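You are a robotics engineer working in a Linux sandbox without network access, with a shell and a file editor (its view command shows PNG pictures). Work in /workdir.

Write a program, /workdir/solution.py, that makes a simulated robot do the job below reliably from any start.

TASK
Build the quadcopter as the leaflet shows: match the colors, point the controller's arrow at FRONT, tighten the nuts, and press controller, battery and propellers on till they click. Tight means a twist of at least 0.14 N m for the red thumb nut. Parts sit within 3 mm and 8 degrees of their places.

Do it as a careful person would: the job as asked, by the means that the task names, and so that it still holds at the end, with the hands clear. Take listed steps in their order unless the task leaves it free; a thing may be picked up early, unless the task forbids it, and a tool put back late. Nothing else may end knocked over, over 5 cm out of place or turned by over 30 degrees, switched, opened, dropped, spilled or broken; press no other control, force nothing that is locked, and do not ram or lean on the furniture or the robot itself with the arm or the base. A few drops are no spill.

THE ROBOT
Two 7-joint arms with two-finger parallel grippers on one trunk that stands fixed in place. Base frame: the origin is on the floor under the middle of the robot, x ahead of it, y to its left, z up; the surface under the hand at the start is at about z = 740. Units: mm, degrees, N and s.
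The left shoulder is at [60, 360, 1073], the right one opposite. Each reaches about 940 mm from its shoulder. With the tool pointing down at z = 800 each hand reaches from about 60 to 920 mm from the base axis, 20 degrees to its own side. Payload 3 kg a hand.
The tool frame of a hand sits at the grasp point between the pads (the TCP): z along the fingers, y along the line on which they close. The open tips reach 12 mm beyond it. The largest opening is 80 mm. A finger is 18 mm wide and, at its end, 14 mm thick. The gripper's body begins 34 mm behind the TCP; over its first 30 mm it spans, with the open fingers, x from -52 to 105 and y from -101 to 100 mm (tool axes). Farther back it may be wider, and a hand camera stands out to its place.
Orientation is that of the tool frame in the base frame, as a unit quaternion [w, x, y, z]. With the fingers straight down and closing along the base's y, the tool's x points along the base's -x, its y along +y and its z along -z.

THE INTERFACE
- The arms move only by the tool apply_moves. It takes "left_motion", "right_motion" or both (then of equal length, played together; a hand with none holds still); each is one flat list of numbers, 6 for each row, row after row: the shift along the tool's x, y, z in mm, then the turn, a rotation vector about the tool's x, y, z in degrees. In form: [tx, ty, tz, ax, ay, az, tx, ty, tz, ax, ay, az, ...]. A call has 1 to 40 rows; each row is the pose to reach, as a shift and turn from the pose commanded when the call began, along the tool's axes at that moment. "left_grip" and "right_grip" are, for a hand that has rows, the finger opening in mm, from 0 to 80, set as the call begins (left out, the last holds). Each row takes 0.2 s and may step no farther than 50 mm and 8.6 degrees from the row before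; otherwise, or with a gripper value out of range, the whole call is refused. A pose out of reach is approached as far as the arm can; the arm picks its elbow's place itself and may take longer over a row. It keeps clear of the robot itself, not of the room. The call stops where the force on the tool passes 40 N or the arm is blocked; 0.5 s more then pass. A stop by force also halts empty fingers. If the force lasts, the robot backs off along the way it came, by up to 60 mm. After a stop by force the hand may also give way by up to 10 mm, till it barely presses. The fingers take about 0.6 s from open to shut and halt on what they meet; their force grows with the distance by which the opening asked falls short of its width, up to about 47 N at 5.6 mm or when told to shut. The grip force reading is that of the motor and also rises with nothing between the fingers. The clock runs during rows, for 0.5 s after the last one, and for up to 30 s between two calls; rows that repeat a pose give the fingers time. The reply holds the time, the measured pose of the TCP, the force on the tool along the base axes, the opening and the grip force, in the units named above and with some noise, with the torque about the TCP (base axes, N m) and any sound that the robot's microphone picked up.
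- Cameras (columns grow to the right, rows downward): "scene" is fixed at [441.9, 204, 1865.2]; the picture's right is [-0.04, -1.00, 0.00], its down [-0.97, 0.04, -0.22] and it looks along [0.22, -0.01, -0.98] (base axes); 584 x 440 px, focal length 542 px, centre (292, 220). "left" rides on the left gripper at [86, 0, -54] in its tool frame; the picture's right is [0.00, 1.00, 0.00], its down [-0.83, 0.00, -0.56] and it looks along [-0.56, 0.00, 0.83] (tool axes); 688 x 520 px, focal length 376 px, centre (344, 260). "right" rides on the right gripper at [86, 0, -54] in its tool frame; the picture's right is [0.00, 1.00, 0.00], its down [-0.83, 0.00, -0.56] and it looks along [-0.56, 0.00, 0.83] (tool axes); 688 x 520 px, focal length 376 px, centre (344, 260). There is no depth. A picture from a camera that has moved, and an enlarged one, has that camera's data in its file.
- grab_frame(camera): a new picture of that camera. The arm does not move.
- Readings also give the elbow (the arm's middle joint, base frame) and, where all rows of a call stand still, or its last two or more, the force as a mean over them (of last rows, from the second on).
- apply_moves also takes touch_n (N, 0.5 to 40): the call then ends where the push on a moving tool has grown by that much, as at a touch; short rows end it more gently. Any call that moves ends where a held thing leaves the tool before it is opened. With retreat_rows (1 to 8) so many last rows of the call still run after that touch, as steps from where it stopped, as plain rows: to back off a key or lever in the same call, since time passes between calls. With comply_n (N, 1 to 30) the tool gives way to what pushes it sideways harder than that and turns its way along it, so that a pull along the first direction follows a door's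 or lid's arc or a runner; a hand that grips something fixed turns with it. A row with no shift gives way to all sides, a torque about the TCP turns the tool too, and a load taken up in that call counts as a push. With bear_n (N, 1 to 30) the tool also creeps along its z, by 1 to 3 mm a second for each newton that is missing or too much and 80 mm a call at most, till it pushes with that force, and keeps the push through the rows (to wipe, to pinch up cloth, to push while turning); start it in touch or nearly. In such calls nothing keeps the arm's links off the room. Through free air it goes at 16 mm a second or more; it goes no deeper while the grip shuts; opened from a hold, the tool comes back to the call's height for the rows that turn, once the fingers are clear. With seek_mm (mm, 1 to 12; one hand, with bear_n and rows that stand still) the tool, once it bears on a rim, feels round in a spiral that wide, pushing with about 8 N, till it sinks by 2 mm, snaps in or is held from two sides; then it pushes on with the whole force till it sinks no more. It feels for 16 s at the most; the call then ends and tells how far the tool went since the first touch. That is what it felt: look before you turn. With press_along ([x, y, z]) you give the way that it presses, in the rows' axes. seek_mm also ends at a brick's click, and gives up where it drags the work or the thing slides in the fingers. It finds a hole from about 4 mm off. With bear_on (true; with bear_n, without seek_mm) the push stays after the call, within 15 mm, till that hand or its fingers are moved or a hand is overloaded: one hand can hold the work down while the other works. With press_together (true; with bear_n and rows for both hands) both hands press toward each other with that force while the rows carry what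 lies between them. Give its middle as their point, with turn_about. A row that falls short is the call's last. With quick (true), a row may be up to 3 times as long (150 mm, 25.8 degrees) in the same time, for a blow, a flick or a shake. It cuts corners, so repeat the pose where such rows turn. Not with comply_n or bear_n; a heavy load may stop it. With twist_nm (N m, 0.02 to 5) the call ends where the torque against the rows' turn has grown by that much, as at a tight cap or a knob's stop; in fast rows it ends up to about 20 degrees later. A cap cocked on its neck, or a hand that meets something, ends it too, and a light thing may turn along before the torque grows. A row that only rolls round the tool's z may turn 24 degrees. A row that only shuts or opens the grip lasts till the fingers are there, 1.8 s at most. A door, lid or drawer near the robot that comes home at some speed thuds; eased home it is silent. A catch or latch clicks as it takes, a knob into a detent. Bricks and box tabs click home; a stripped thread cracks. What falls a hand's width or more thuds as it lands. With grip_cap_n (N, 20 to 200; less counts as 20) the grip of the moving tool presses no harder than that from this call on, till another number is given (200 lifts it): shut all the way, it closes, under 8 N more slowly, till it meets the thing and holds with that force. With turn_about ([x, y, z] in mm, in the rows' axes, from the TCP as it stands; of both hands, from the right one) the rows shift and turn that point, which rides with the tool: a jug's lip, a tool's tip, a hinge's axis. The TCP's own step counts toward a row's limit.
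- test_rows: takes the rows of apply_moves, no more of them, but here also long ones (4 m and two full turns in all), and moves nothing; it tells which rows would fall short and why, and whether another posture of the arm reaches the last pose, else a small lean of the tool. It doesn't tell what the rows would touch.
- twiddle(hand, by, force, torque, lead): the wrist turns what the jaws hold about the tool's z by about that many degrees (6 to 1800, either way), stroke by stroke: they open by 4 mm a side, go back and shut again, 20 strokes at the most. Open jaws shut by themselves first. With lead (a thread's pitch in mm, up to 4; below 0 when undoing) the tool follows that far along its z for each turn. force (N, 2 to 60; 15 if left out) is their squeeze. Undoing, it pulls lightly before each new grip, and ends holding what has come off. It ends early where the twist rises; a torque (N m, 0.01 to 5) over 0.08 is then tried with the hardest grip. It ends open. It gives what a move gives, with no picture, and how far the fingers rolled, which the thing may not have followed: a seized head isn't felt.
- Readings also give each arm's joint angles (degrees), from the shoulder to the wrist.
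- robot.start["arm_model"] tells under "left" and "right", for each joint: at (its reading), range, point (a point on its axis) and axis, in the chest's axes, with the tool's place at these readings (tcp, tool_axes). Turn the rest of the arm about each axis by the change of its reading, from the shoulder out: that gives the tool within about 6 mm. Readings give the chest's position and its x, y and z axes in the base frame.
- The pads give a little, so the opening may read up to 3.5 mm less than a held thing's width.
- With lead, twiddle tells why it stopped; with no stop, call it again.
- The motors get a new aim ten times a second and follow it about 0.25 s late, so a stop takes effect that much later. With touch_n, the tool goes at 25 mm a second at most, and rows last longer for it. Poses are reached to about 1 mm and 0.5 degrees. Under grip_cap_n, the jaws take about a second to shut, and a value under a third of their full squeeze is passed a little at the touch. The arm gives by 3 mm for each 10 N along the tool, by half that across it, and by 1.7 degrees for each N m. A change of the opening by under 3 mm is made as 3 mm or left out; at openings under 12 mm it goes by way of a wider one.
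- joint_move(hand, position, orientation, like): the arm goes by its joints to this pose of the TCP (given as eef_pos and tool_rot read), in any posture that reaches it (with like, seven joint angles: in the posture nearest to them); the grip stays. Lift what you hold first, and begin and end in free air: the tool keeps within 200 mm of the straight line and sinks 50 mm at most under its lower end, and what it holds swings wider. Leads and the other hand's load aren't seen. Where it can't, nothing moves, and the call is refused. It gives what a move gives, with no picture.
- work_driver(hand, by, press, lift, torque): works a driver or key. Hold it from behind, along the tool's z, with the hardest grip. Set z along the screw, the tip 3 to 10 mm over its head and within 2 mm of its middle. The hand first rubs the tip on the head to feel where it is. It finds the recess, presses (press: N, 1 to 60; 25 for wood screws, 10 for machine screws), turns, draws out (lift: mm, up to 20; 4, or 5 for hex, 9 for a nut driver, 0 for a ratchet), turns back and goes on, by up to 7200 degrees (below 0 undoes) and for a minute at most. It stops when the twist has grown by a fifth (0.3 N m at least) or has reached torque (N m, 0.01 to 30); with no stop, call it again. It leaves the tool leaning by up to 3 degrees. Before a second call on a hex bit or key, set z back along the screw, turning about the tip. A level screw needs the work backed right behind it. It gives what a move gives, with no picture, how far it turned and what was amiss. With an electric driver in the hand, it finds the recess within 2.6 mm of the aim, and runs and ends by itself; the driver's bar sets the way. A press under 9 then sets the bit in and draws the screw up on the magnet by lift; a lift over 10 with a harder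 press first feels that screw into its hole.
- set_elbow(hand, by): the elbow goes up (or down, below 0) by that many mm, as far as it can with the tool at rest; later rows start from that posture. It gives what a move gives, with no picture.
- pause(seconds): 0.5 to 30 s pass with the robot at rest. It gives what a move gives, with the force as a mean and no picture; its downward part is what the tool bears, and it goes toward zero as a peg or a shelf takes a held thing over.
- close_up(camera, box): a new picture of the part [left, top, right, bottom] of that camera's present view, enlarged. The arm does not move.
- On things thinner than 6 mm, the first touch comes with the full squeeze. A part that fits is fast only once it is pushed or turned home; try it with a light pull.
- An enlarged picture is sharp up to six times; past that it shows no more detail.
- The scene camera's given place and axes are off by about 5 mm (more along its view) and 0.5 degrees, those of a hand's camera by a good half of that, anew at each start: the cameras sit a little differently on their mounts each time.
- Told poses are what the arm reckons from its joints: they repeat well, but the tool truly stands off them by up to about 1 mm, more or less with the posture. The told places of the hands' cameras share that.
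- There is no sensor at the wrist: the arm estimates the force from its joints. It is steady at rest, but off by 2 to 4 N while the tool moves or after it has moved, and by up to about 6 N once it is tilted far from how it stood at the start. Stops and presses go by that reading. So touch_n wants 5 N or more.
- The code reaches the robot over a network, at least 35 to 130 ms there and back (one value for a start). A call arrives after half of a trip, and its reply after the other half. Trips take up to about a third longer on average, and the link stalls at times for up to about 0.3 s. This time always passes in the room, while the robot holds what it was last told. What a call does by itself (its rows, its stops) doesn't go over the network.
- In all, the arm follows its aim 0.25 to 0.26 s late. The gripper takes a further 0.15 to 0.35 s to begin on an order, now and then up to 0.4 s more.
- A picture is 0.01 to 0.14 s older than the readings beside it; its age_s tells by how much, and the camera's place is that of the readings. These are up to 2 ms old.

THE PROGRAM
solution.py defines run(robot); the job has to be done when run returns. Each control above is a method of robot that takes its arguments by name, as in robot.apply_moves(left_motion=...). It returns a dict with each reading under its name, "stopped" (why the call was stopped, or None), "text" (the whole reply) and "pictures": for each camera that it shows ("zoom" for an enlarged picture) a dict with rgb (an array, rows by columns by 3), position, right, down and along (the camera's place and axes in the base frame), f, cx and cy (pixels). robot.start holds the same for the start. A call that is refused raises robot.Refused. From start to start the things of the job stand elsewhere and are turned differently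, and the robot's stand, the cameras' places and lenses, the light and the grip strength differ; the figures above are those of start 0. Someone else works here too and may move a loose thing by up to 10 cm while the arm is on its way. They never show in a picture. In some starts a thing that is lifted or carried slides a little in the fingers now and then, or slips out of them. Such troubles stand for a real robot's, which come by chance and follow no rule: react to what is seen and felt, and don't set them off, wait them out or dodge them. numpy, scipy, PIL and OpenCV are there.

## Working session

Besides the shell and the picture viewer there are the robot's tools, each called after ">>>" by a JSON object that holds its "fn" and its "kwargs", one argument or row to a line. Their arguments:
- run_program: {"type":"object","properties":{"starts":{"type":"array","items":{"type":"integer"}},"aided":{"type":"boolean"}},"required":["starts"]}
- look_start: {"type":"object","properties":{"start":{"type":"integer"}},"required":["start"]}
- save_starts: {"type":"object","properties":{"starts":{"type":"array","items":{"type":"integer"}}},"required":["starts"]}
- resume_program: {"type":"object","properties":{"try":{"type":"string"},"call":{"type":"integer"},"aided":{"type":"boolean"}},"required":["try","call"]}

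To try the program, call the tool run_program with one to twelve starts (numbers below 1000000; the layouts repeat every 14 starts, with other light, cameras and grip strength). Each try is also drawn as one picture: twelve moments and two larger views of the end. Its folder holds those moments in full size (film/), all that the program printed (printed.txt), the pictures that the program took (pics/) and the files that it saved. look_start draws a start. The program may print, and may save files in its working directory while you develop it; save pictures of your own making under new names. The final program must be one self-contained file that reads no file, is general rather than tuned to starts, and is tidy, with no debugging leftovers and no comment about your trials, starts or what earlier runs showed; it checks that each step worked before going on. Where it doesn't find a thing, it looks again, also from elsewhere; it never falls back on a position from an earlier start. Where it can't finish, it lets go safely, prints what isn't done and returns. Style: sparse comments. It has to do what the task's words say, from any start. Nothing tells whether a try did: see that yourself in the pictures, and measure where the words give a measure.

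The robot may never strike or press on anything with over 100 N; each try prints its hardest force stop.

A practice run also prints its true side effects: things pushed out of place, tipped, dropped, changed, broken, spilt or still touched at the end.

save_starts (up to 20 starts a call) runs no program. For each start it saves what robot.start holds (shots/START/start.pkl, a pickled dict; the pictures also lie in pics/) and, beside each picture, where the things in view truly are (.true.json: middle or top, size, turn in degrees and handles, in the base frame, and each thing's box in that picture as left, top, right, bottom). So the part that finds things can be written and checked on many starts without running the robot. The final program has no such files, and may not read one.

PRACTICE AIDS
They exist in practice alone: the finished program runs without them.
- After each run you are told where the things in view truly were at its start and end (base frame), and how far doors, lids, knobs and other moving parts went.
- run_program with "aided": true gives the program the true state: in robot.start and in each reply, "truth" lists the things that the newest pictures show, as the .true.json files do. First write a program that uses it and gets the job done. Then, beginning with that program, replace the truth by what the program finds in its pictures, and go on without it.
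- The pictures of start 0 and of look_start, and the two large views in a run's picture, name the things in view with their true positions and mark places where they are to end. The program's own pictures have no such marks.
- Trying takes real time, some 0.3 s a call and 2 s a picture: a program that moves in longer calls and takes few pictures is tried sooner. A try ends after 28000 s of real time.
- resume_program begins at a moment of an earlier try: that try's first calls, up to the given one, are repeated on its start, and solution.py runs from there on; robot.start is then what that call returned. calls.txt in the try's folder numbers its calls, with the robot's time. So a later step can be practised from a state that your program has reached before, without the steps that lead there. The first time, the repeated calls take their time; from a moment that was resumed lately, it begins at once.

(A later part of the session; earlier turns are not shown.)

```bash
cd /workdir && cat src/i_job.py
```

```text
HOVER = 55.0
THREAD = 2130  # degrees that a nut runs freely
IN_HAND = [2, 0.4, 1.5, 0.5, 2, 0.5]
PUSH_FITS = [CONTROLLER, BATTERY, *PROPELLERS.values()]
# Heights over its seat at which a part enters its guide, and up to which it may rest there before it is made fast.
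HEIGHTS = {**dict.fromkeys(ARMS.values(), (41, 0)), CONTROLLER: (7, 2.6), SPACER: (33, 0), DECK: (13, 0), NUT: (10, 6),
           BATTERY: (7.5, 4), **dict.fromkeys(PROPELLERS.values(), (9, 2))}


class Seat:
    """Where a kind of part belongs on the part in another seat."""

    def __init__(self, kind, under, offset, part=None):
        self.kind, self.under, self.offset, self.part = kind, under, offset, part
        self.done, self.turned = False, 0

    @property
    def T(self):
        return self.under.part.T @ self.offset

    def nearest(self, T):
        """The part's pose in the seat that is turned least from T."""
        if self.kind.period < 90:
            return self.T @ flat(yaw=heading((inverse(self.T) @ T)[:, 0]))
        return min(HANDLING[self.kind].alike(self.T), key=lambda S: angle(S, T))

    def offset_of(self, part):
        """How far the part's middle is from where it belongs."""
        return part.middle - apply(self.nearest(part.T), part.shape.middle)


def leaflet(plate):
    """The seats, step by step."""
    base = Seat(PLATE, None, None, plate)
    colours = [plate.shape.patches[a // 90 % 2] for a in CORNERS]
    arms = [Seat(ARMS[c], base, arm_seat(a)) for a, c in zip(CORNERS, colours)]
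    return [arms, [Seat(CONTROLLER, base, flat(z=32))], [Seat(SPACER, base, flat(*around(POST, a), 32)) for a in CORNERS],
            [Seat(DECK, base, flat(z=52))], [Seat(NUT, base, flat(*around(POST, a), 55)) for a in CORNERS],
            [Seat(BATTERY, base, flat(z=56.5))], [Seat(PROPELLERS[c], arm, flat(z=50)) for arm, c in zip(arms, colours)]]


class Job(Bench):
    def __init__(self, robot):
        super().__init__(robot)
        self.steps, self.shunned, self.stale, self.plate_moves = [], [], True, 0

    def hover(self, plan):
        grasp = plan.start @ plan.grip
        plan.hand.plan = plan
        self.make_room(plan.hand, grasp[:3, 3])
        plan.way = way_out(grasp, plan.width, plan.part, self.relief(plan.part))
        self.travel(plan.hand, shifted(grasp, HOVER * plan.way), 80, [grasp])

    def grasp(self, plan):
        hand, grasp = plan.hand, plan.part.T @ plan.grip
        hand.move(shifted(grasp, (HOVER - 10) * plan.way), grip=plan.width + 2 * SLACK, step=8)
        if hand.feel(grasp, -plan.way, 2.5) > 2.5:
            raise Trouble(f"the fingers met something on their way to the {plan.part.kind.name}")
        hand.grip(0)
        note('  grip', hand.width, plan.width, untwist(inverse(grasp) @ hand.T).round(1))
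        if not -4.5 < hand.width - plan.width < 2 + 3 * (plan.part in self.built):
            raise Trouble(f"the {plan.part.kind.name} is not in the fingers as it should be")

    def relocate(self, part, views):
        """Finds a loose part again in near views, also if it has been moved."""
        if refine(part, views, self.near(part), self.table) < SURE[part.kind is SPACER]:
            known = [body for body in self.frame + self.loose if body is not part]
            for body in Finder(views, self.table, known).find(part.kind, 1):
                if body.quality > part.quality + 0.1:
                    part.T, part.shape, part.quality, part.examined = body.T, body.shape, body.quality, False
        if part.kind is CONTROLLER:
            part.T = best_turn(part, views, self.near(part), self.table).T
        show('pick', views, [part], self.near(part))
        if part.quality < LIKELY[part.kind is SPACER] - 0.05:
            raise Trouble(f"the {part.kind.name} is not where it was")

    def pick(self, plan):
        """Takes the part up, unless it lies otherwise than the plan has it."""
        hand, part = plan.hand, plan.part
        self.hover(plan)
        part.T = plan.start
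        self.relocate(part, [hand.look()])
        if part.kind.period < 90:
            part.T = part.T @ flat(yaw=heading((inverse(part.T) @ plan.start)[:, 0]))
        note('  pick', part.kind.name, round(part.quality, 2), untwist(inverse(plan.start) @ part.T).round(1))
        if distance(part.T @ plan.grip, plan.start @ plan.grip) > 5 or angle(part.T, plan.start) > 8:
            return False
        self.grasp(plan)
        slip = untwist(inverse(hand.T) @ part.T @ plan.grip) * [1, 0, 1, 0, 1, 0]  # the pads square the rest
        hand.load, hand.hold = part, twist(slip) @ inverse(plan.grip)
        hand.move(shifted(hand.T, 22 * rising(hand.T)), step=8)
        if not self.holds(hand):
            raise Trouble(f"the {part.kind.name} has shifted in the fingers")
        return True

    def holds(self, hand):
        """Looks how the load sits in the fingers; whether that is much as it should."""
        part, views = hand.load, [hand.look()]
        quality = settle(part, views, hand.T @ pose(6 * Z), IN_HAND, self.near(part))
        note('  holds', round(quality, 2), untwist(inverse(hand.hold) @ inverse(hand.T) @ part.T).round(1))
        show('holds', views, [part], self.near(part))
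        if quality > 0.4:
            hand.hold = inverse(hand.T) @ part.T
        part.T = hand.T @ hand.hold
        return quality > 0.25

    def release(self, hand, part=None):
        part, hand.load = hand.load or part, None
        way = way_out(hand.T, round(hand.width), part, self.relief(part)) if part else rising(hand.T)
        hand.grip(hand.width + 2 * SLACK + 1)
        hand.back_off(HOVER * way)

    def put(self, hand, goal):
        """Sets the held part down."""
        part = hand.load
        self.make_room(hand, goal[:3, 3])
        self.bring(hand, goal, 22)
        if self.holds(hand):
            hand.move(shifted(goal, 14 * Z) @ inverse(hand.hold), step=10)
        tool = goal @ inverse(hand.hold)
        left = hand.feel(shifted(tool, -Z), -Z, 3, 5)
        note('  put', round(left, 1), hand.force, round(tilt(goal)))
        self.release(hand)
        part.quality, part.examined = 0.0, False

    def pair(self, hand, seat):
        """Views of a seat from the working hand and from the watching one."""
        return [hand.look(), hand.other.look(0.6 * seat.T[:3, 3] + 0.4 * self.plate.T[:3, 3] + 35 * Z, 160)]

    def sight(self, hand, views):
        """Finds the frame, and how the part sits in the fingers."""
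        part, before = hand.load, hand.hold
        if self.register(views, part, hand.T @ pose(6 * Z), IN_HAND) < 0.35:
            raise Trouble(f"the {part.kind.name} has shifted in the fingers")
        hand.hold = inverse(hand.T) @ part.T
        note('  hold', untwist(inverse(before) @ hand.hold).round(1))

    def insert(self, hand, seat):
        part, (entry, rest) = hand.load, HEIGHTS[seat.kind]

        def aim(height):
            return shifted(seat.nearest(part.T), height * Z) @ inverse(hand.hold)

        self.watch(hand.other)
        self.bring(hand, hand.plan.goal, entry + 22)
        self.sight(hand, [hand.look()])
        for attempt in range(7):
            self.travel(hand, aim(entry + 9))
            self.sight(hand, self.pair(hand, seat))
            if distance(aim(entry + 9), hand.T) > 3.5 or angle(aim(0), hand.T) > 2.5:
                continue
            hand.heard = ""
            for height in (5.5, 2):
                hand.move(aim(entry + height))
            if hand.feel(aim(max(entry - 4, rest - 2.5)), -Z, 1.5, 6) < 3 and entry - 4 > rest:
                hand.feel(aim(rest - 2.5), -Z, 4)
            note('  in', untwist(inverse(seat.nearest(part.T)) @ part.T).round(2), hand.force)
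            if seat.offset_of(part)[2] > rest + 1.6 and attempt > 1:
                hand.press(10, seek_mm=2.5)
                note('  seek', untwist(inverse(seat.nearest(part.T)) @ part.T).round(2), hand.force)
            if seat.offset_of(part)[2] < rest + 1.6:
                return
            hand.back_off((entry + 9 - seat.offset_of(part)[2]) * Z)
        raise Trouble(f"the {part.kind.name} does not go in")

    def click(self, hand, seat):
        """Presses the held part home; if the grip won't do, with the fingertips."""
        part = hand.load
        for force in (15, 30):
            if not hand.clicked:
                hand.press(force)
                note('  press', force, seat.offset_of(part).round(2), hand.force, hand.heard)
        if not hand.clicked:
            hand.shove()
            note('  shove held', seat.offset_of(part).round(2), hand.force, hand.heard)
        self.release(hand)
        for _ in range(2):
            if not hand.clicked:
                self.register([hand.look()])
                top = pose(seat.T[:3, 3] + (part.shape.corners[:, 2].max() + 12) * Z, hand.T[:3, :3])
                hand.move(shifted(top, 20 * Z), grip=0, step=8)
                hand.feel(top, -Z, 5)
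                hand.shove()
                note('  shove', (hand.T - top)[:3, 3].round(1), hand.force, hand.heard)
                hand.back_off(HOVER * Z)
                hand.grip(60)

    def mount(self, hand, seat):
        part, rest = hand.load, HEIGHTS[seat.kind][1] * (seat.kind is NUT)
        self.insert(hand, seat)
        if part.kind in PUSH_FITS:
            self.click(hand, seat)
        else:
            self.release(hand)
        part.T = shifted(seat.nearest(part.T), rest * Z)
        quality = self.register(self.pair(hand, seat), part, pose(part.middle), [1, 1, 1.5, 1, 1, 1.5])
        off, turned = np.linalg.norm(seat.offset_of(part) - rest * Z), angle(seat.nearest(part.T), part.T)
        note('  check', round(quality, 2), seat.offset_of(part).round(1), round(turned, 1))
        seen = quality > 0.35 and off < 2.5 and turned < 6
        if not (hand.clicked if part.kind in PUSH_FITS else seen):
            raise Trouble(f"the {part.kind.name} is not seated")
        self.loose.remove(part)
        self.built.append(part)
        part.T = shifted(seat.nearest(part.T), rest * Z)
        seat.part, seat.done = part, part.kind is not NUT

    def is_clear(self, seat, part):
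        """Whether no other loose part lies where this one is to go."""
        return self.relief(part, *self.frame).gaps(seat.T[None], seat.kind.shape.cloud, 2)[0][0] > -1.5

    def choose(self, parts, seats):
        """The best plan for one of the parts: straight to a seat, by way of stops, or with no room to spare."""
        plans = []
        for staged, bold, enough in [(False, False, 4), (True, False, 20), (True, True, 0)]:
            for part in parts:
                goals = [seat.T for seat in seats if seat.kind is part.kind and self.is_clear(seat, part)]
                if goals:
                    here, there = self.relief(part, bold=bold), self.relief(part)
                    plans.append(plan_carry(part, goals, self.hands, here, there, self.shunned, staged))
            if any(plan.cost < enough for plan in plans):
                break
        return min((plan for plan in plans if np.isfinite(plan.cost)), key=lambda plan: plan.cost, default=None)

    def clearing(self, parts, seats):
        """A plan to take away a loose part that lies close to these parts or seats."""
        ghosts = [Body(seat.kind.shape, seat.T) for seat in self.steps[0] + seats]
        wanted = np.concatenate([body.cloud[::9] for body in parts + ghosts[4:]])
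        gaps = {body: np.linalg.norm(wanted[:, None] - body.cloud[::9], axis=2).min() for body in self.loose if body not in parts}
        for body, bold in itertools.product(sorted(gaps, key=gaps.get), (False, True)):
            if gaps[body] < 30:
                here, there = self.relief(body, bold=bold), self.relief(extra=ghosts)
                plan = plan_carry(body, [], self.hands, here, there, self.shunned)
                if np.isfinite(plan.cost):
                    return plan

    def carry(self, seats):
        """Brings one part to an empty seat, or to where it can be taken better."""
        parts = [part for part in self.loose if any(seat.kind is part.kind for seat in seats)]
        for part in parts:
            if part.quality < SURE[part.kind is SPACER] and not part.examined:
                return self.examine(part.kind, part.middle, part)
        if not parts:
            raise Trouble(f"no {seats[0].kind.name} was found")
        plan = self.choose(parts, seats) or self.clearing(parts, seats)
        if not plan:
            raise Trouble(f"no way was found to take the {parts[0].kind.name}")
        note('plan', plan.part.kind.name, plan.hand.name, round(plan.cost, 1), plan.final, plan.part.middle.round(), round(tilt(plan.start)), plan.width, 'tilts', round(180 - tilt(plan.start @ plan.grip)), round(180 - tilt(plan.goal @ plan.grip)))
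        if not self.pick(plan):
            return
        if plan.final:
            self.mount(plan.hand, min(seats, key=lambda seat: distance(seat.T, plan.goal)))
        else:
            self.put(plan.hand, plan.goal)

    def move_plate(self):
        """Takes the plate to a better place to build, if there is one."""
        arms = [body for body in self.loose if body.kind in ARMS.values()]
        places, cost = building_sites(self.plate, self.hands, self.relief(self.plate), self.relief(self.plate, *arms))
        note('site', cost[0].round(1), cost.min().round(1), places[cost.argmin()][:2, 3])
        if cost[0] <= cost.min() + 0.5 + 3 * self.plate_moves or self.plate_moves > 2:
            return False
        goals = [places[cost.argmin()] @ flat(yaw=a) for a in range(0, 360, 90)]
        relief = self.relief(self.plate)
        plan = plan_carry(self.plate, goals, self.hands, relief, relief, self.shunned, False)
        if np.isfinite(plan.cost) and self.pick(plan):
            self.put(plan.hand, plan.goal)
            self.plate_moves += 1
        return np.isfinite(plan.cost)

    def screw(self, hand, seat):
        """Runs a nut down in long strokes, then turns it in short ones till it resists so much that the pads slip."""
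        start, stroke = spinning(hand, seat.T)
        self.travel(hand, shifted(start, HOVER * Z), 80, [start @ flat(yaw=a) for a in np.linspace(0, stroke, 6)])
        nut = seat.part
        if self.register([hand.look()], nut, nut.T, [0.3, 0.3, 2.5, 1, 1, 0]) < 0.3:
            self.built.remove(nut)
            seat.part, seat.turned = None, 0
            raise Trouble("a nut is not on its post")
        start = pose(seat.T[:3, 3] + 23 * Z, start[:3, :3])
        idle = hand.twist()
        hand.move(shifted(start, 30 * Z), grip=32)
        if hand.feel(start, -Z, 2.5) > 2.5:
            raise Trouble("the fingers met something on their way to a nut")
        for _ in range(26):
            ahead = min(stroke, THREAD - seat.turned)
            if ahead > 0:
                hand.roll(start, ahead, 0)
            else:
                hand.grip(0)
                ahead, seat.done = 64, hand.twist() - idle > 0.11
            seat.turned += ahead
            nut.T = shifted(seat.nearest(nut.T), max(THREAD - seat.turned, 0) / 360 * Z)
            note('  turn', seat.turned, stroke, round(idle, 2), seat.done, hand.width, hand.force, hand.other.force)
            if hand.width < 10:
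                raise Trouble("a nut is not in the fingers as it should be")
            hand.roll(start @ flat(yaw=ahead), -ahead, 32)
            if seat.done:
                hand.roll(start, 24, 0)
                return self.release(hand)
        raise Trouble("a nut has not come tight")

    def tighten(self, seats):
        """Tightens nuts while the other hand holds the frame by a motor."""
        arms = [seat.part for seat in self.steps[0]]
        plan, free = plan_brace([seat.T for seat in seats], arms, self.hands, [self.relief(arm) for arm in arms])
        if plan is None:
            raise Trouble("no way was found to hold the frame")
        note('brace', plan.hand.name, round(plan.cost, 1), free, (plan.start @ plan.grip)[:3, 2:].T.round(2))
        self.park(plan.hand.other)
        self.hover(plan)
        self.register([plan.hand.look()])
        self.grasp(plan)
        self.bracing = plan.hand
        for seat in itertools.compress(seats, free):
            self.screw(plan.hand.other, seat)
            note('CHECK', self)
        self.park(plan.hand.other)
        self.bracing = None
        self.release(plan.hand, plan.part)

    def advance(self):
        """Does the next thing that the leaflet asks for."""
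        if self.stale:
            self.survey()
            self.stale = False
        elif self.plate is None:
            raise Trouble("the belly plate was not found")
        elif not self.built and not self.plate.examined:
            self.examine(PLATE, self.plate.middle, self.plate)
        elif self.built or not self.move_plate():
            self.steps = self.steps if self.built else leaflet(self.plate)
            seats = next(seats for seats in self.steps if not all(seat.done for seat in seats))
            empty = [seat for seat in seats if seat.part is None]
            if empty:
                self.carry(empty)
            else:
                self.tighten([seat for seat in seats if not seat.done])

    def let_go(self):
        """Sets down what the hands hold and lifts them clear."""
        for hand in sorted(self.hands, key=lambda hand: hand is self.bracing):
            try:
                hand.rest()
                if hand.load and hand.width < hand.plan.width - 5:
                    hand.load = None
                if hand.load:
                    self.put(hand, hand.plan.start)
            except Trouble as trouble:
                print("Trouble:", trouble)
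            with contextlib.suppress(Trouble):
                if hand.load:
                    hand.feel(shifted(hand.T, -min(hand.T[2, 3] - self.table.z, 170) * Z), -Z, 0)
                if hand.load or hand.T[2, 3] < 900:
                    self.release(hand)
            hand.load = None
        self.bracing = None

    def undone(self):
        if not self.steps:
            return ["everything"]
        return [seat.kind.name for seats in self.steps for seat in seats if not seat.done]

    def build(self):
        troubles = 0
        for _ in range(150):
            left = self.undone()
            if not left or troubles > 6:
                break
            try:
                self.advance()
            except Trouble as trouble:
                print("Trouble:", trouble)
                note('TROUBLE', trouble)
                self.shunned += [hand.plan for hand in self.hands if hand.plan]
                self.let_go()
                self.stale, troubles = True, troubles + 1
            troubles *= len(self.undone()) == len(left)
            for hand in self.hands:
                hand.plan = None
            note('CHECK', self)


def run(robot):
    job = Job(robot)
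    try:
        job.build()
    finally:
        job.let_go()
        for hand in job.hands:
            with contextlib.suppress(Trouble):
                job.park(hand)
        print("Not done: " + ", ".join(job.undone()) if job.undone() else "The quadcopter is built.")
```

```bash
cd /workdir && cat src/h_scene.py src/f_robot.py
```

```text
class Bench:
    """What is known of the table and the parts, and the hands' ways over them."""

    def __init__(self, robot):
        self.hands = left, right = Hand("left", robot), Hand("right", robot)
        left.other, right.other = right, left
        self.first_views = [hand.view(hand.lens) for hand in self.hands]
        self.table, self.plate, self.built, self.loose = None, None, [], []
        self.surveys, self.bracing = 0, None

    @property
    def frame(self):
        return [self.plate] + self.built if self.plate else []

    def relief(self, *without, extra=(), bold=False):
        without += tuple(hand.load for hand in self.hands)
        brace = [Body(gripper_shape(round(hand.width)), hand.T) for hand in self.hands if hand is self.bracing]
        return Relief(self.table, [body for body in [*self.frame, *self.loose, *brace, *extra] if body not in without], bold)

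    def near(self, body):
        return [b for b in self.frame + self.loose if b is not body and np.linalg.norm(b.middle - body.middle) < 150]

    def routes(self, hand, goal, grip):
        """Ways that lead up, over all that stands between and down to the goal; the easiest on the arm come first."""
        points = np.r_[PALM_POINTS, jaw_points(round(hand.width)), jaw_points(round(grip or hand.width))]
        if hand.load:
            points = np.r_[points, swing(hand, 90 * (distance(hand.T, goal) > 70))]
        relief, found = self.table and self.relief(), []
        inward = hand.shoulder + 620 * across((hand.T + goal)[:3, 3] / 2 - hand.shoulder, Z)
        for long_way, detour in itertools.product((False, True), (0, 1, 2)):
            route = sweep(hand.T, goal, long_way, 12)
            if detour:
                via = route[len(route) // 2]
                R = via[:3, :3] if detour == 1 else turn(Z, leaning(via[:3, :3])[1]) @ DOWN
                via = pose(np.r_[inward[:2], via[2, 3]], R)
                route = np.r_[sweep(hand.T, via, step=12), sweep(via, goal, step=12)]
            route = np.r_[[hand.T], route]
            if relief:
                lack = 10 - relief.gaps(route, points, 9)[0]
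                route[:, 2, 3] = np.maximum(route[:, 2, 3], (route[:, 2, 3] + lack)[lack > 0].max(initial=0))
            poses = [*sweep(hand.T, route[0], step=25), *route[3:-1:3], route[-1], route[-1], *sweep(route[-1], goal, step=12)]
            found.append((min(hand.margin(route).min(), -3) - 2 * long_way - detour, poses))
        return [poses for _, poses in sorted(found, key=lambda route: -route[0])]

    def travel(self, hand, goal, grip=None, then=()):
        """Takes a hand to the goal, in a posture from which it reaches the poses that are to follow."""
        hand.raise_elbow()
        for stuck in (False, True):
            if stuck:
                hand.unwind(goal)
            route = next((poses for poses in self.routes(hand, goal, grip) if hand.reaches(poses)), None)
            if route:
                hand.follow(route, grip)
                hand.raise_elbow()
                if not then or hand.reaches(then):
                    return
        raise Trouble(f"the {hand.name} hand does not reach its goal")

    def bring(self, hand, goal, height):
        """Carries the load at least that high over a pose, and so high that it could swing down without a touch."""
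        tool = goal @ inverse(hand.hold)
        height = max(height, 8 - self.relief().gaps(tool[None], swing(hand, 90), 5)[0][0])
        self.travel(hand, shifted(tool, height * Z), then=[tool])

    def station(self, hand, eyes, target, merit):
        """Takes the hand's camera to the best of the poses from which it looks at the target."""
        poses = np.concatenate([hand.viewpoints(eye, target) for eye in eyes])
        value = merit(poses) + np.minimum(hand.margin(poses), 20) / np.where(hand.margin(poses) > 0, 100, 0.1)
        if self.table:
            value -= np.maximum(25 - self.relief().gaps(poses, np.r_[PALM_POINTS, jaw_points(70)], 9)[0], 0)
        self.travel(hand, poses[value.argmax()], 80)

    def park(self, hand):
        goal = pose((470, 480 * hand.side, 1060), DOWN)
        if distance(hand.T, goal) > 20:
            self.travel(hand, goal)

    def make_room(self, hand, P):
        """Sends the other hand away if this one is to work near it."""
        if (hand.T[1, 3] - hand.other.T[1, 3]) * hand.side < 250 or (P[1] - hand.other.T[1, 3]) * hand.side < 300:
            self.park(hand.other)

    def watch(self, hand):
        """Sets a hand's camera to look at the frame from low on its own side."""
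        P = self.plate.T[:3, 3] + 55 * Z
        eye = P + 430 * unit([-0.15, hand.side, 0.37])
        if np.linalg.norm((hand.T @ hand.mount)[:3, 3] - eye) > 40:
            self.make_room(hand, eye)
            self.station(hand, [eye], P, lambda T: -T[:, 2, 2])

    def overview(self):
        """Wide and enlarged views of the table from above, from other places each time."""
        wide, close, fingers = [], [], {}
        dx, dy = [(0, 0), (-50, 45), (25, -45)][self.surveys % 3]
        self.surveys += 1
        for hand, places in zip(self.hands, [(80, 300, 520), (-500, -290, -80)]):
            self.make_room(hand, (735, 0))
            for y in np.add(places, dy):
                self.station(hand, [(735 + dx, y, 1150)], (715, y, 740), lambda T: T[:, 0, 0])
                wide.append(hand.look())
                close.append(hand.look((740, y, 750), 310))
            if self.table is None:
                h, w = hand.lens["rgb"].shape[:2]
                fingers[hand] = [hand.enlarge((x, h / 2, x + w / 2, h)) for x in (0, w / 2)]
        if self.table is None:
            self.calibrate(wide, fingers)
        return renewed(wide), renewed(close)

    def calibrate(self, wide, fingers):
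        for hand in self.hands:
            hand.tint = find_tint([view for view in wide if view.hand is hand])
            hand.mount, quality = find_mount(renewed(fingers[hand]), hand.width)
            note('mount', hand.name, untwist(inverse(NOMINAL_MOUNT) @ hand.mount).round(1), round(quality, 2))
        self.table = Table(renewed(wide), 740.0)
        self.table.calibrate(renewed(wide + self.first_views))

    def lacking(self, kind):
        return kind.count - sum(body.kind is kind for body in self.frame + self.loose)

    def add(self, bodies):
        for body in bodies:
            if body.kind is PLATE:
                self.plate = body
            else:
                self.loose.append(body)

    def survey(self):
        """Looks the table over and finds the frame and the loose parts anew."""
        wide, close = self.overview()
        views = wide + close
        if self.built:
            self.register(nearest(wide, self.plate.middle, 2))
        else:
            self.plate = None
        self.loose = [body for body in self.loose if nearest(views, body.middle) and SURE[body.kind is SPACER]
                      < refine(body, nearest(views, body.middle), self.near(body), self.table)]
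        finder = Finder(views, self.table, self.frame + self.loose)
        for kind in KINDS:
            self.add(finder.find(kind, self.lacking(kind)))
        self.table.chart(wide, self.frame + self.loose)
        for kind in KINDS:
            visited = []
            for *_, P in finder.seeds(kind) if self.lacking(kind) else []:
                if self.lacking(kind) and len(visited) < 3 and all(np.linalg.norm(P - Q) > 80 for Q in visited):
                    visited.append(P)
                    self.examine(kind, P)
                    self.table.chart(wide, self.frame + self.loose)
        note('survey', [(b.kind.name[:8], round(float(b.quality), 2), round(tilt(b.T))) for b in self.loose if b.quality < 0.62 or tilt(b.T) > 30], [k.name for k in KINDS if self.lacking(k)])
        show('survey', wide[1:5], self.frame + self.loose, [])

    def examine(self, kind, P, former=None):
        """Looks for a part near a place from close by, and forgets what was formerly taken for it."""
        hand = self.hands[int(P[1] < 0)]
        self.make_room(hand, P)
        back, views = across(hand.shoulder - P, Z), []
        for a in (-50, 50):
            eyes = [P + 260 * (turn(Z, a) @ back * np.sin(b) + Z * np.cos(b)) for b in (0.4, 0.6, 0.8)]
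            self.station(hand, eyes, P, lambda T: -T[:, 2, 2])
            views.append(hand.look(P, 210))
        self.plate = None if former is self.plate else self.plate
        self.loose = [body for body in self.loose if body is not former]
        found = Finder(views, self.table, self.frame + self.loose).find(kind, 1)
        note('examine', kind.name, P.round(), [(b.middle.round(), round(float(b.quality), 2), round(tilt(b.T))) for b in found])
        show('exam', views, found, [])
        for body in found:
            body.examined = True
        self.add(found)

    def register(self, views, part=None, pivot=None, spread=None):
        """Fits the frame to views, of which the first sets the base; a part may move about a pivot by that spread.

        Gives the share of the part's edges that the views confirm.
        """
        group = [body for body in self.frame if body is not part]
        frame = [body for body in group if body.kind not in PROPELLERS.values()]
        parts = [part] * bool(part)
        others = [b for b in self.loose + group if b not in frame + parts and distance(b.T, self.plate.T) < 250]

        def whole(mm):
            return Freedom([mm, mm, 0.8, 0.2, 0.2, mm / 2], [(body, self.plate.T) for body in group])

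        def camera(view, mm):
            return Freedom([mm, mm, mm, 0.1, 0.1, 0.1], [(view, pose(self.plate.T[:3, 3]))])

        before = [body.T for body in group]
        if agreement(fit(frame, views[:1], [whole(2.5)], others + parts, 6)) < 0.5:
            move = Finder(views, self.table, parts).follow(group)
            for body in group:
                body.T = move @ body.T
            quality = agreement(fit(frame, views[:1], [whole(2.5)], others + parts, 6))
            note('follow', untwist(inverse(before[0]) @ self.plate.T).round(1), round(quality, 2))
            if quality < 0.45:
                show('lost', views, frame + parts, others)
                for body, T in zip(group, before):
                    body.T = T
                raise Trouble("the frame is not where it was")
        for view in views[1:]:
            fit(frame, [view], [camera(view, 2)], others + parts, 6)
        freedoms = [whole(1)] + [camera(view, 1) for view in views[1:]]
        freedoms += [Freedom([0.2, 0.2, 0.2, 0.2, 0.2, 1.2], [(body, body.T @ pose(-80 * X))])
                     for body in frame if body.kind in ARMS.values()]
        if part:
            settle(part, views, pivot, spread, others + frame)
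            freedoms.append(Freedom(0.6 * np.array(spread), [(part, pivot)]))
        contours = fit(frame + parts, views, freedoms, others, 2)
        show('reg', views, frame + parts, others)
        note('  reg', [round(float(agreement([c for c in contours if c.body is not part], None, v)), 2) for v in views], [round(float(agreement(contours, part, v)), 2) for v in views if part], untwist(inverse(before[0]) @ self.plate.T).round(1))
        return agreement(contours, part)


def swing(hand, degrees):
    """The load's points in the tool frame, also as they would lie if it turned that far between the pads."""
    P = apply(hand.hold, hand.load.shape.cloud[::5])
    return np.concatenate([P @ turn(Y, a) for a in range(-degrees, degrees + 1, 30)])


def renewed(views):
    """The same pictures under the cameras' present calibration."""
    return [view.hand.view(view.picture, view) for view in views]


def settle(part, views, pivot, spread, others):
    """Fits a part that may have moved about a pivot, casting wider if need be; gives its agreement."""
    start, results = part.T, []
    for share, reach in [(1, 5), (3.5, 15)]:
        part.T = start
        results.append((agreement(fit([part], views, [Freedom(share * np.array(spread), [(part, pivot)])], others, reach)), part.T))
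        if results[0][0] > 0.62:
            break
    quality, part.T = max(results, key=lambda result: result[0])
    return quality
DOWN = np.diag([-1.0, 1, -1])


class Trouble(Exception):
    pass


class Refusal(Trouble):
    pass


def across(v, axis):
    return unit(v - (v * axis).sum(-1, keepdims=True) * axis)


def between(a, b):
    return np.degrees(np.arccos(np.clip((a * b).sum(-1), -1, 1)))


def rising(T):
    """The steepest way up along which a tool's pads slide without touching what is between them."""
    return across(Z, T[:3, 1])


def leaning(R):
    """Splits a tool's orientation into the lean of its fingers, as a rotation vector, and a yaw."""
    lean = unit(np.cross(-Z, R[:, 2])) * np.radians(between(-Z, R[:, 2]))
    return lean, heading(Rotation.from_rotvec(-lean).apply(-R[:, 0]))


def sweep(A, B, long_way=False, step=45.0):
    """Poses from A to B, each within a row's limits of the one before."""
    (lean0, yaw0), (lean1, yaw1) = leaning(A[:3, :3]), leaning(B[:3, :3])
    spin = wrap(yaw1 - yaw0)
    spin -= 360 * np.sign(spin) * long_way
    n = int(max(distance(A, B) / step, (abs(spin) + np.degrees(np.linalg.norm(lean1 - lean0))) / (step / 5.7))) + 1
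    s = np.arange(1, n + 1)[:, None] / n
    T = np.tile(np.eye(4), (n, 1, 1))
    T[:, :3, 3] = A[:3, 3] + s * (B[:3, 3] - A[:3, 3])
    T[:, :3, :3] = (Rotation.from_rotvec(lean0 + s * (lean1 - lean0))
                    * Rotation.from_rotvec(np.radians(yaw0 + s * spin) * Z)).as_matrix() @ DOWN
    return T


class Hand:
    def __init__(self, name, robot):
        start = robot.start
        self.name, self.robot, self.side = name, robot, 1 if name == "left" else -1
        self.shoulder = np.add(start["chest position"], start["arm_model"][name]["point"][0])
        self.lens = start["pictures"][name]
        self.mount, self.tint = NOMINAL_MOUNT, np.ones(3)
        self.other, self.load, self.hold, self.plan, self.heard = None, None, None, None, ""
        self.reply = start
        self.read(start)

    def read(self, reply):
        w, *xyz = reply[self.name + "_tool_rot"]
        self.T = pose(reply[self.name + "_eef_pos"], Rotation.from_quat([*xyz, w]).as_matrix())
        self.width, self.force = reply[self.name + "_width"], np.array(reply[self.name + "_force"])
        self.elbow = np.array(reply[self.name + "_elbow"])
        if self.load:
            self.load.T = self.T @ self.hold

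    def call(self, control, **arguments):
        try:
            self.reply = getattr(self.robot, control)(**arguments)
        except self.robot.Refused as refusal:
            raise Refusal(f"{control} was refused: {refusal}") from refusal
        self.read(self.reply)
        self.other.read(self.reply)
        self.heard += str(self.reply.get("heard", ""))
        note('SAID', self.reply)
        if self.load and "left the tool" in (self.reply["stopped"] or ""):
            lost, self.load = self.load, None
            raise Trouble(f"the {lost.kind.name} slipped out of the fingers")
        return self.reply

    @property
    def clicked(self):
        return "snap" in self.heard or "click" in self.heard

    def margin(self, T):
        """How far tool poses lie within the arm's reach with the elbow up, in mm or degrees; below 0 is outside."""
        z, flange = T[..., :3, 2], T[..., :3, 3] - 207 * T[..., :3, 2] - self.shoulder
        out = across(flange - 300 * Z, z)
        for _ in range(4):
            wrist = flange - 88 * out
            span = np.linalg.norm(wrist, axis=-1, keepdims=True)
            line = wrist / span
            below = across(-Z, line)
            dip = np.arccos(np.clip((span ** 2 + 392.8 ** 2 - 326.6 ** 2) / (2 * span * 392.8), -1, 1)) + np.radians(12.1)
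            forearm = line * np.cos(dip) + below * np.sin(dip)
            out = across(forearm, z)
        roll = between(unit(np.cross(forearm, z)), np.cross(line, below))
        x = T[..., :3, 0]
        spin = self.side * np.degrees(np.arctan2((np.cross(out, x) * z).sum(-1), -(out * x).sum(-1)))
        return np.min([703 - span[..., 0], span[..., 0] - 260, between(forearm, z) - 12, 125 - roll,
                       152 - np.abs(wrap(spin + 45))], axis=0)

    def rows(self, poses):
        rows = np.array([np.zeros(6)] + [untwist(inverse(self.T) @ T) for T in poses])
        for before, row in zip(rows, rows[1:]):
            if np.linalg.norm(row[3:] - before[3:]) > 180:
                row[3:] -= 360 * unit(row[3:])
        return {self.name + "_motion": rows[1:].ravel().tolist()}

    def play(self, poses, grip=None, **options):
        if grip is not None:
            options[self.name + "_grip"] = float(np.clip(grip, 0, 80))
        return self.call("apply_moves", **self.rows(poses), **options)["stopped"]

    def follow(self, poses, grip=None):
        """Moves through free air."""
        poses = list(poses)
        while poses:
            n = next((i for i, T in enumerate(poses[:39]) if angle(self.T, T) > 170), min(len(poses), 39))
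            goal = poses[n - 1]
            stopped = self.play(poses[:n] + [goal], grip)
            if distance(self.T, goal) > 1.5 or angle(self.T, goal) > 0.7:
                self.rest()
            if stopped or distance(self.T, goal) > 4 or angle(self.T, goal) > 2.5:
                raise Trouble(f"the {self.name} hand was stopped: {stopped or 'it fell short'}")
            poses, grip = poses[n:], None

    def move(self, goal, grip=None, step=45.0):
        self.follow(sweep(self.T, goal, step=step), grip)

    def reaches(self, poses):
        """Whether the arm gets through these poses from its present posture."""
        text = self.robot.test_rows(**self.rows(poses[::-1 - len(poses) // 40][::-1]))["text"]
        note('TEST', text)
        return "fall short" not in text

    def raise_elbow(self):
        """Brings the elbow back up if it has swung aside, where it would stay."""
        flange = self.T[:3, 3] - 207 * self.T[:3, 2]
        elbow = self.elbow - self.shoulder
        if abs(elbow @ unit(np.cross(Z, flange - self.shoulder))) > 55 and elbow[2] < 305:
            self.call("set_elbow", hand=self.name, by=250)

    def unwind(self, goal):
        """Lifts the tool high and brings the arm by its joints into an easy posture that faces the goal."""
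        self.play(sweep(self.T, shifted(self.T, max(1000 - self.T[2, 3], 0) * Z), step=25))
        for share in (0.7, 0):
            base = share * -self.side * heading(goal[:3, 3] - self.shoulder)
            wrist = np.clip(wrap(base + self.side * leaning(goal[:3, :3])[1] + 45), -120, 120) - 45
            P = self.shoulder + 560 * turn(Z, -self.side * base) @ X - 50 * Z
            x, y, z, w = Rotation.from_matrix(turn(Z, self.side * (wrist - base)) @ DOWN).as_quat().tolist()
            with contextlib.suppress(Refusal):
                self.call("joint_move", hand=self.name, position=P.tolist(), orientation=[w, x, y, z],
                          like=[float(base), 5, 0, 120, 0, 55, float(wrist)])
                note('   unwind', self.reply[self.name + '_joint angles'], self.T[:3, 3])
                break

    def feel(self, goal, way, enough, force=7.0, gently=8.0):
        """Goes along that way to the goal, or till the tool touches something twice; gives the length that is left."""
        left = (goal - self.T)[:3, 3] @ way
        for _ in range(5):
            marks = np.r_[np.arange(0, np.clip(left - 1, 1, gently), 1.6), np.arange(gently, left - 2, 5)][::-1]
            stopped = self.play([shifted(goal, -s * way) for s in marks], touch_n=force)
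            before, left = left, (goal - self.T)[:3, 3] @ way
            if not stopped or left < enough or left > before - 0.7:
                break
        return left

    def back_off(self, way):
        """Draws back from a touch, after which the arm's aim may lie deeper than the tool."""
        goal = shifted(self.T, way)
        self.play(sweep(self.T, goal, step=12))
        if distance(self.T, goal) > 5:
            self.move(goal, step=12)

    def press(self, force, **options):
        """Pushes straight down."""
        self.play([self.T] * 8, bear_n=force, press_along=(-self.T[2, :3]).tolist(), **options)

    def shove(self):
        """Pushes straight down till the robot's own force limit ends it."""
        self.play([shifted(self.T, -s * Z) for s in np.arange(2.5, 30, 2.5)])

    def roll(self, start, degrees, grip=None):
        """Sets the fingers, then rolls about the tool's z from the start."""
        steps = np.linspace(0, degrees, int(abs(degrees) / 23.9) + 2)
        stopped = self.play([self.T] + [start @ flat(yaw=a) for a in steps], grip)
        if stopped:
            raise Trouble(f"the {self.name} hand was stopped: {stopped}")

    def twist(self, steps=8):
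        """The mean torque against short rolls of 8 degrees."""
        readings = []
        for _ in range(steps):
            self.play([self.T @ flat(yaw=8)])
            readings.append(-self.T[:3, 2] @ self.reply[self.name + "_wrist_torque"])
        note('   twist', np.round(readings, 2))
        return np.mean(readings[1:])

    def grip(self, width):
        self.play([self.T], width)

    def rest(self, seconds=0.5):
        self.call("pause", seconds=seconds)

    def look(self, target=None, span=0):
        """A view from the hand's camera; with a target, enlarged to about span mm from top to bottom."""
        size, share = np.array(self.lens["rgb"].shape[1::-1]), 1.0
        if target is not None:
            c = apply(inverse(self.T @ self.mount), target)
            share = max(span * self.lens["f"] / c[2] / size[1], 1 / 6)
        if share > 0.85:
            return self.view(self.robot.grab_frame(camera=self.name)["pictures"][self.name])
        half = size * share / 2
        middle = np.clip(c[:2] / c[2] * self.lens["f"] + [self.lens["cx"], self.lens["cy"]], half, size - half)
        return self.enlarge(np.r_[middle - half, middle + half])

    def enlarge(self, box):
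        return self.view(self.robot.close_up(camera=self.name, box=[int(v) for v in box])["pictures"]["zoom"])

    def view(self, picture, taken=None):
        """Makes a view of a picture that was taken here, or with the same poses as another view."""
        tool = taken.tool if taken else self.T
        blockers = taken.blockers if taken else [(gripper_shape(round(hand.width)), hand.T) for hand in (self, self.other)]
        view = View(picture, tool @ self.mount, self.tint, blockers)
        view.hand, view.tool, view.picture = self, tool, picture
        return view

    def viewpoints(self, eye, target):
        """Tool poses that put the camera at eye, looking at target, for all turns about the line of sight."""
        along = unit(np.subtract(target, eye))
        right = across(Y + 0.01 * X + 0.02 * Z, along)
        R = np.c_[right, np.cross(along, right), along]
        return np.array([pose(eye, R @ turn(Z, a)) @ inverse(self.mount) for a in range(0, 360, 15)])
```

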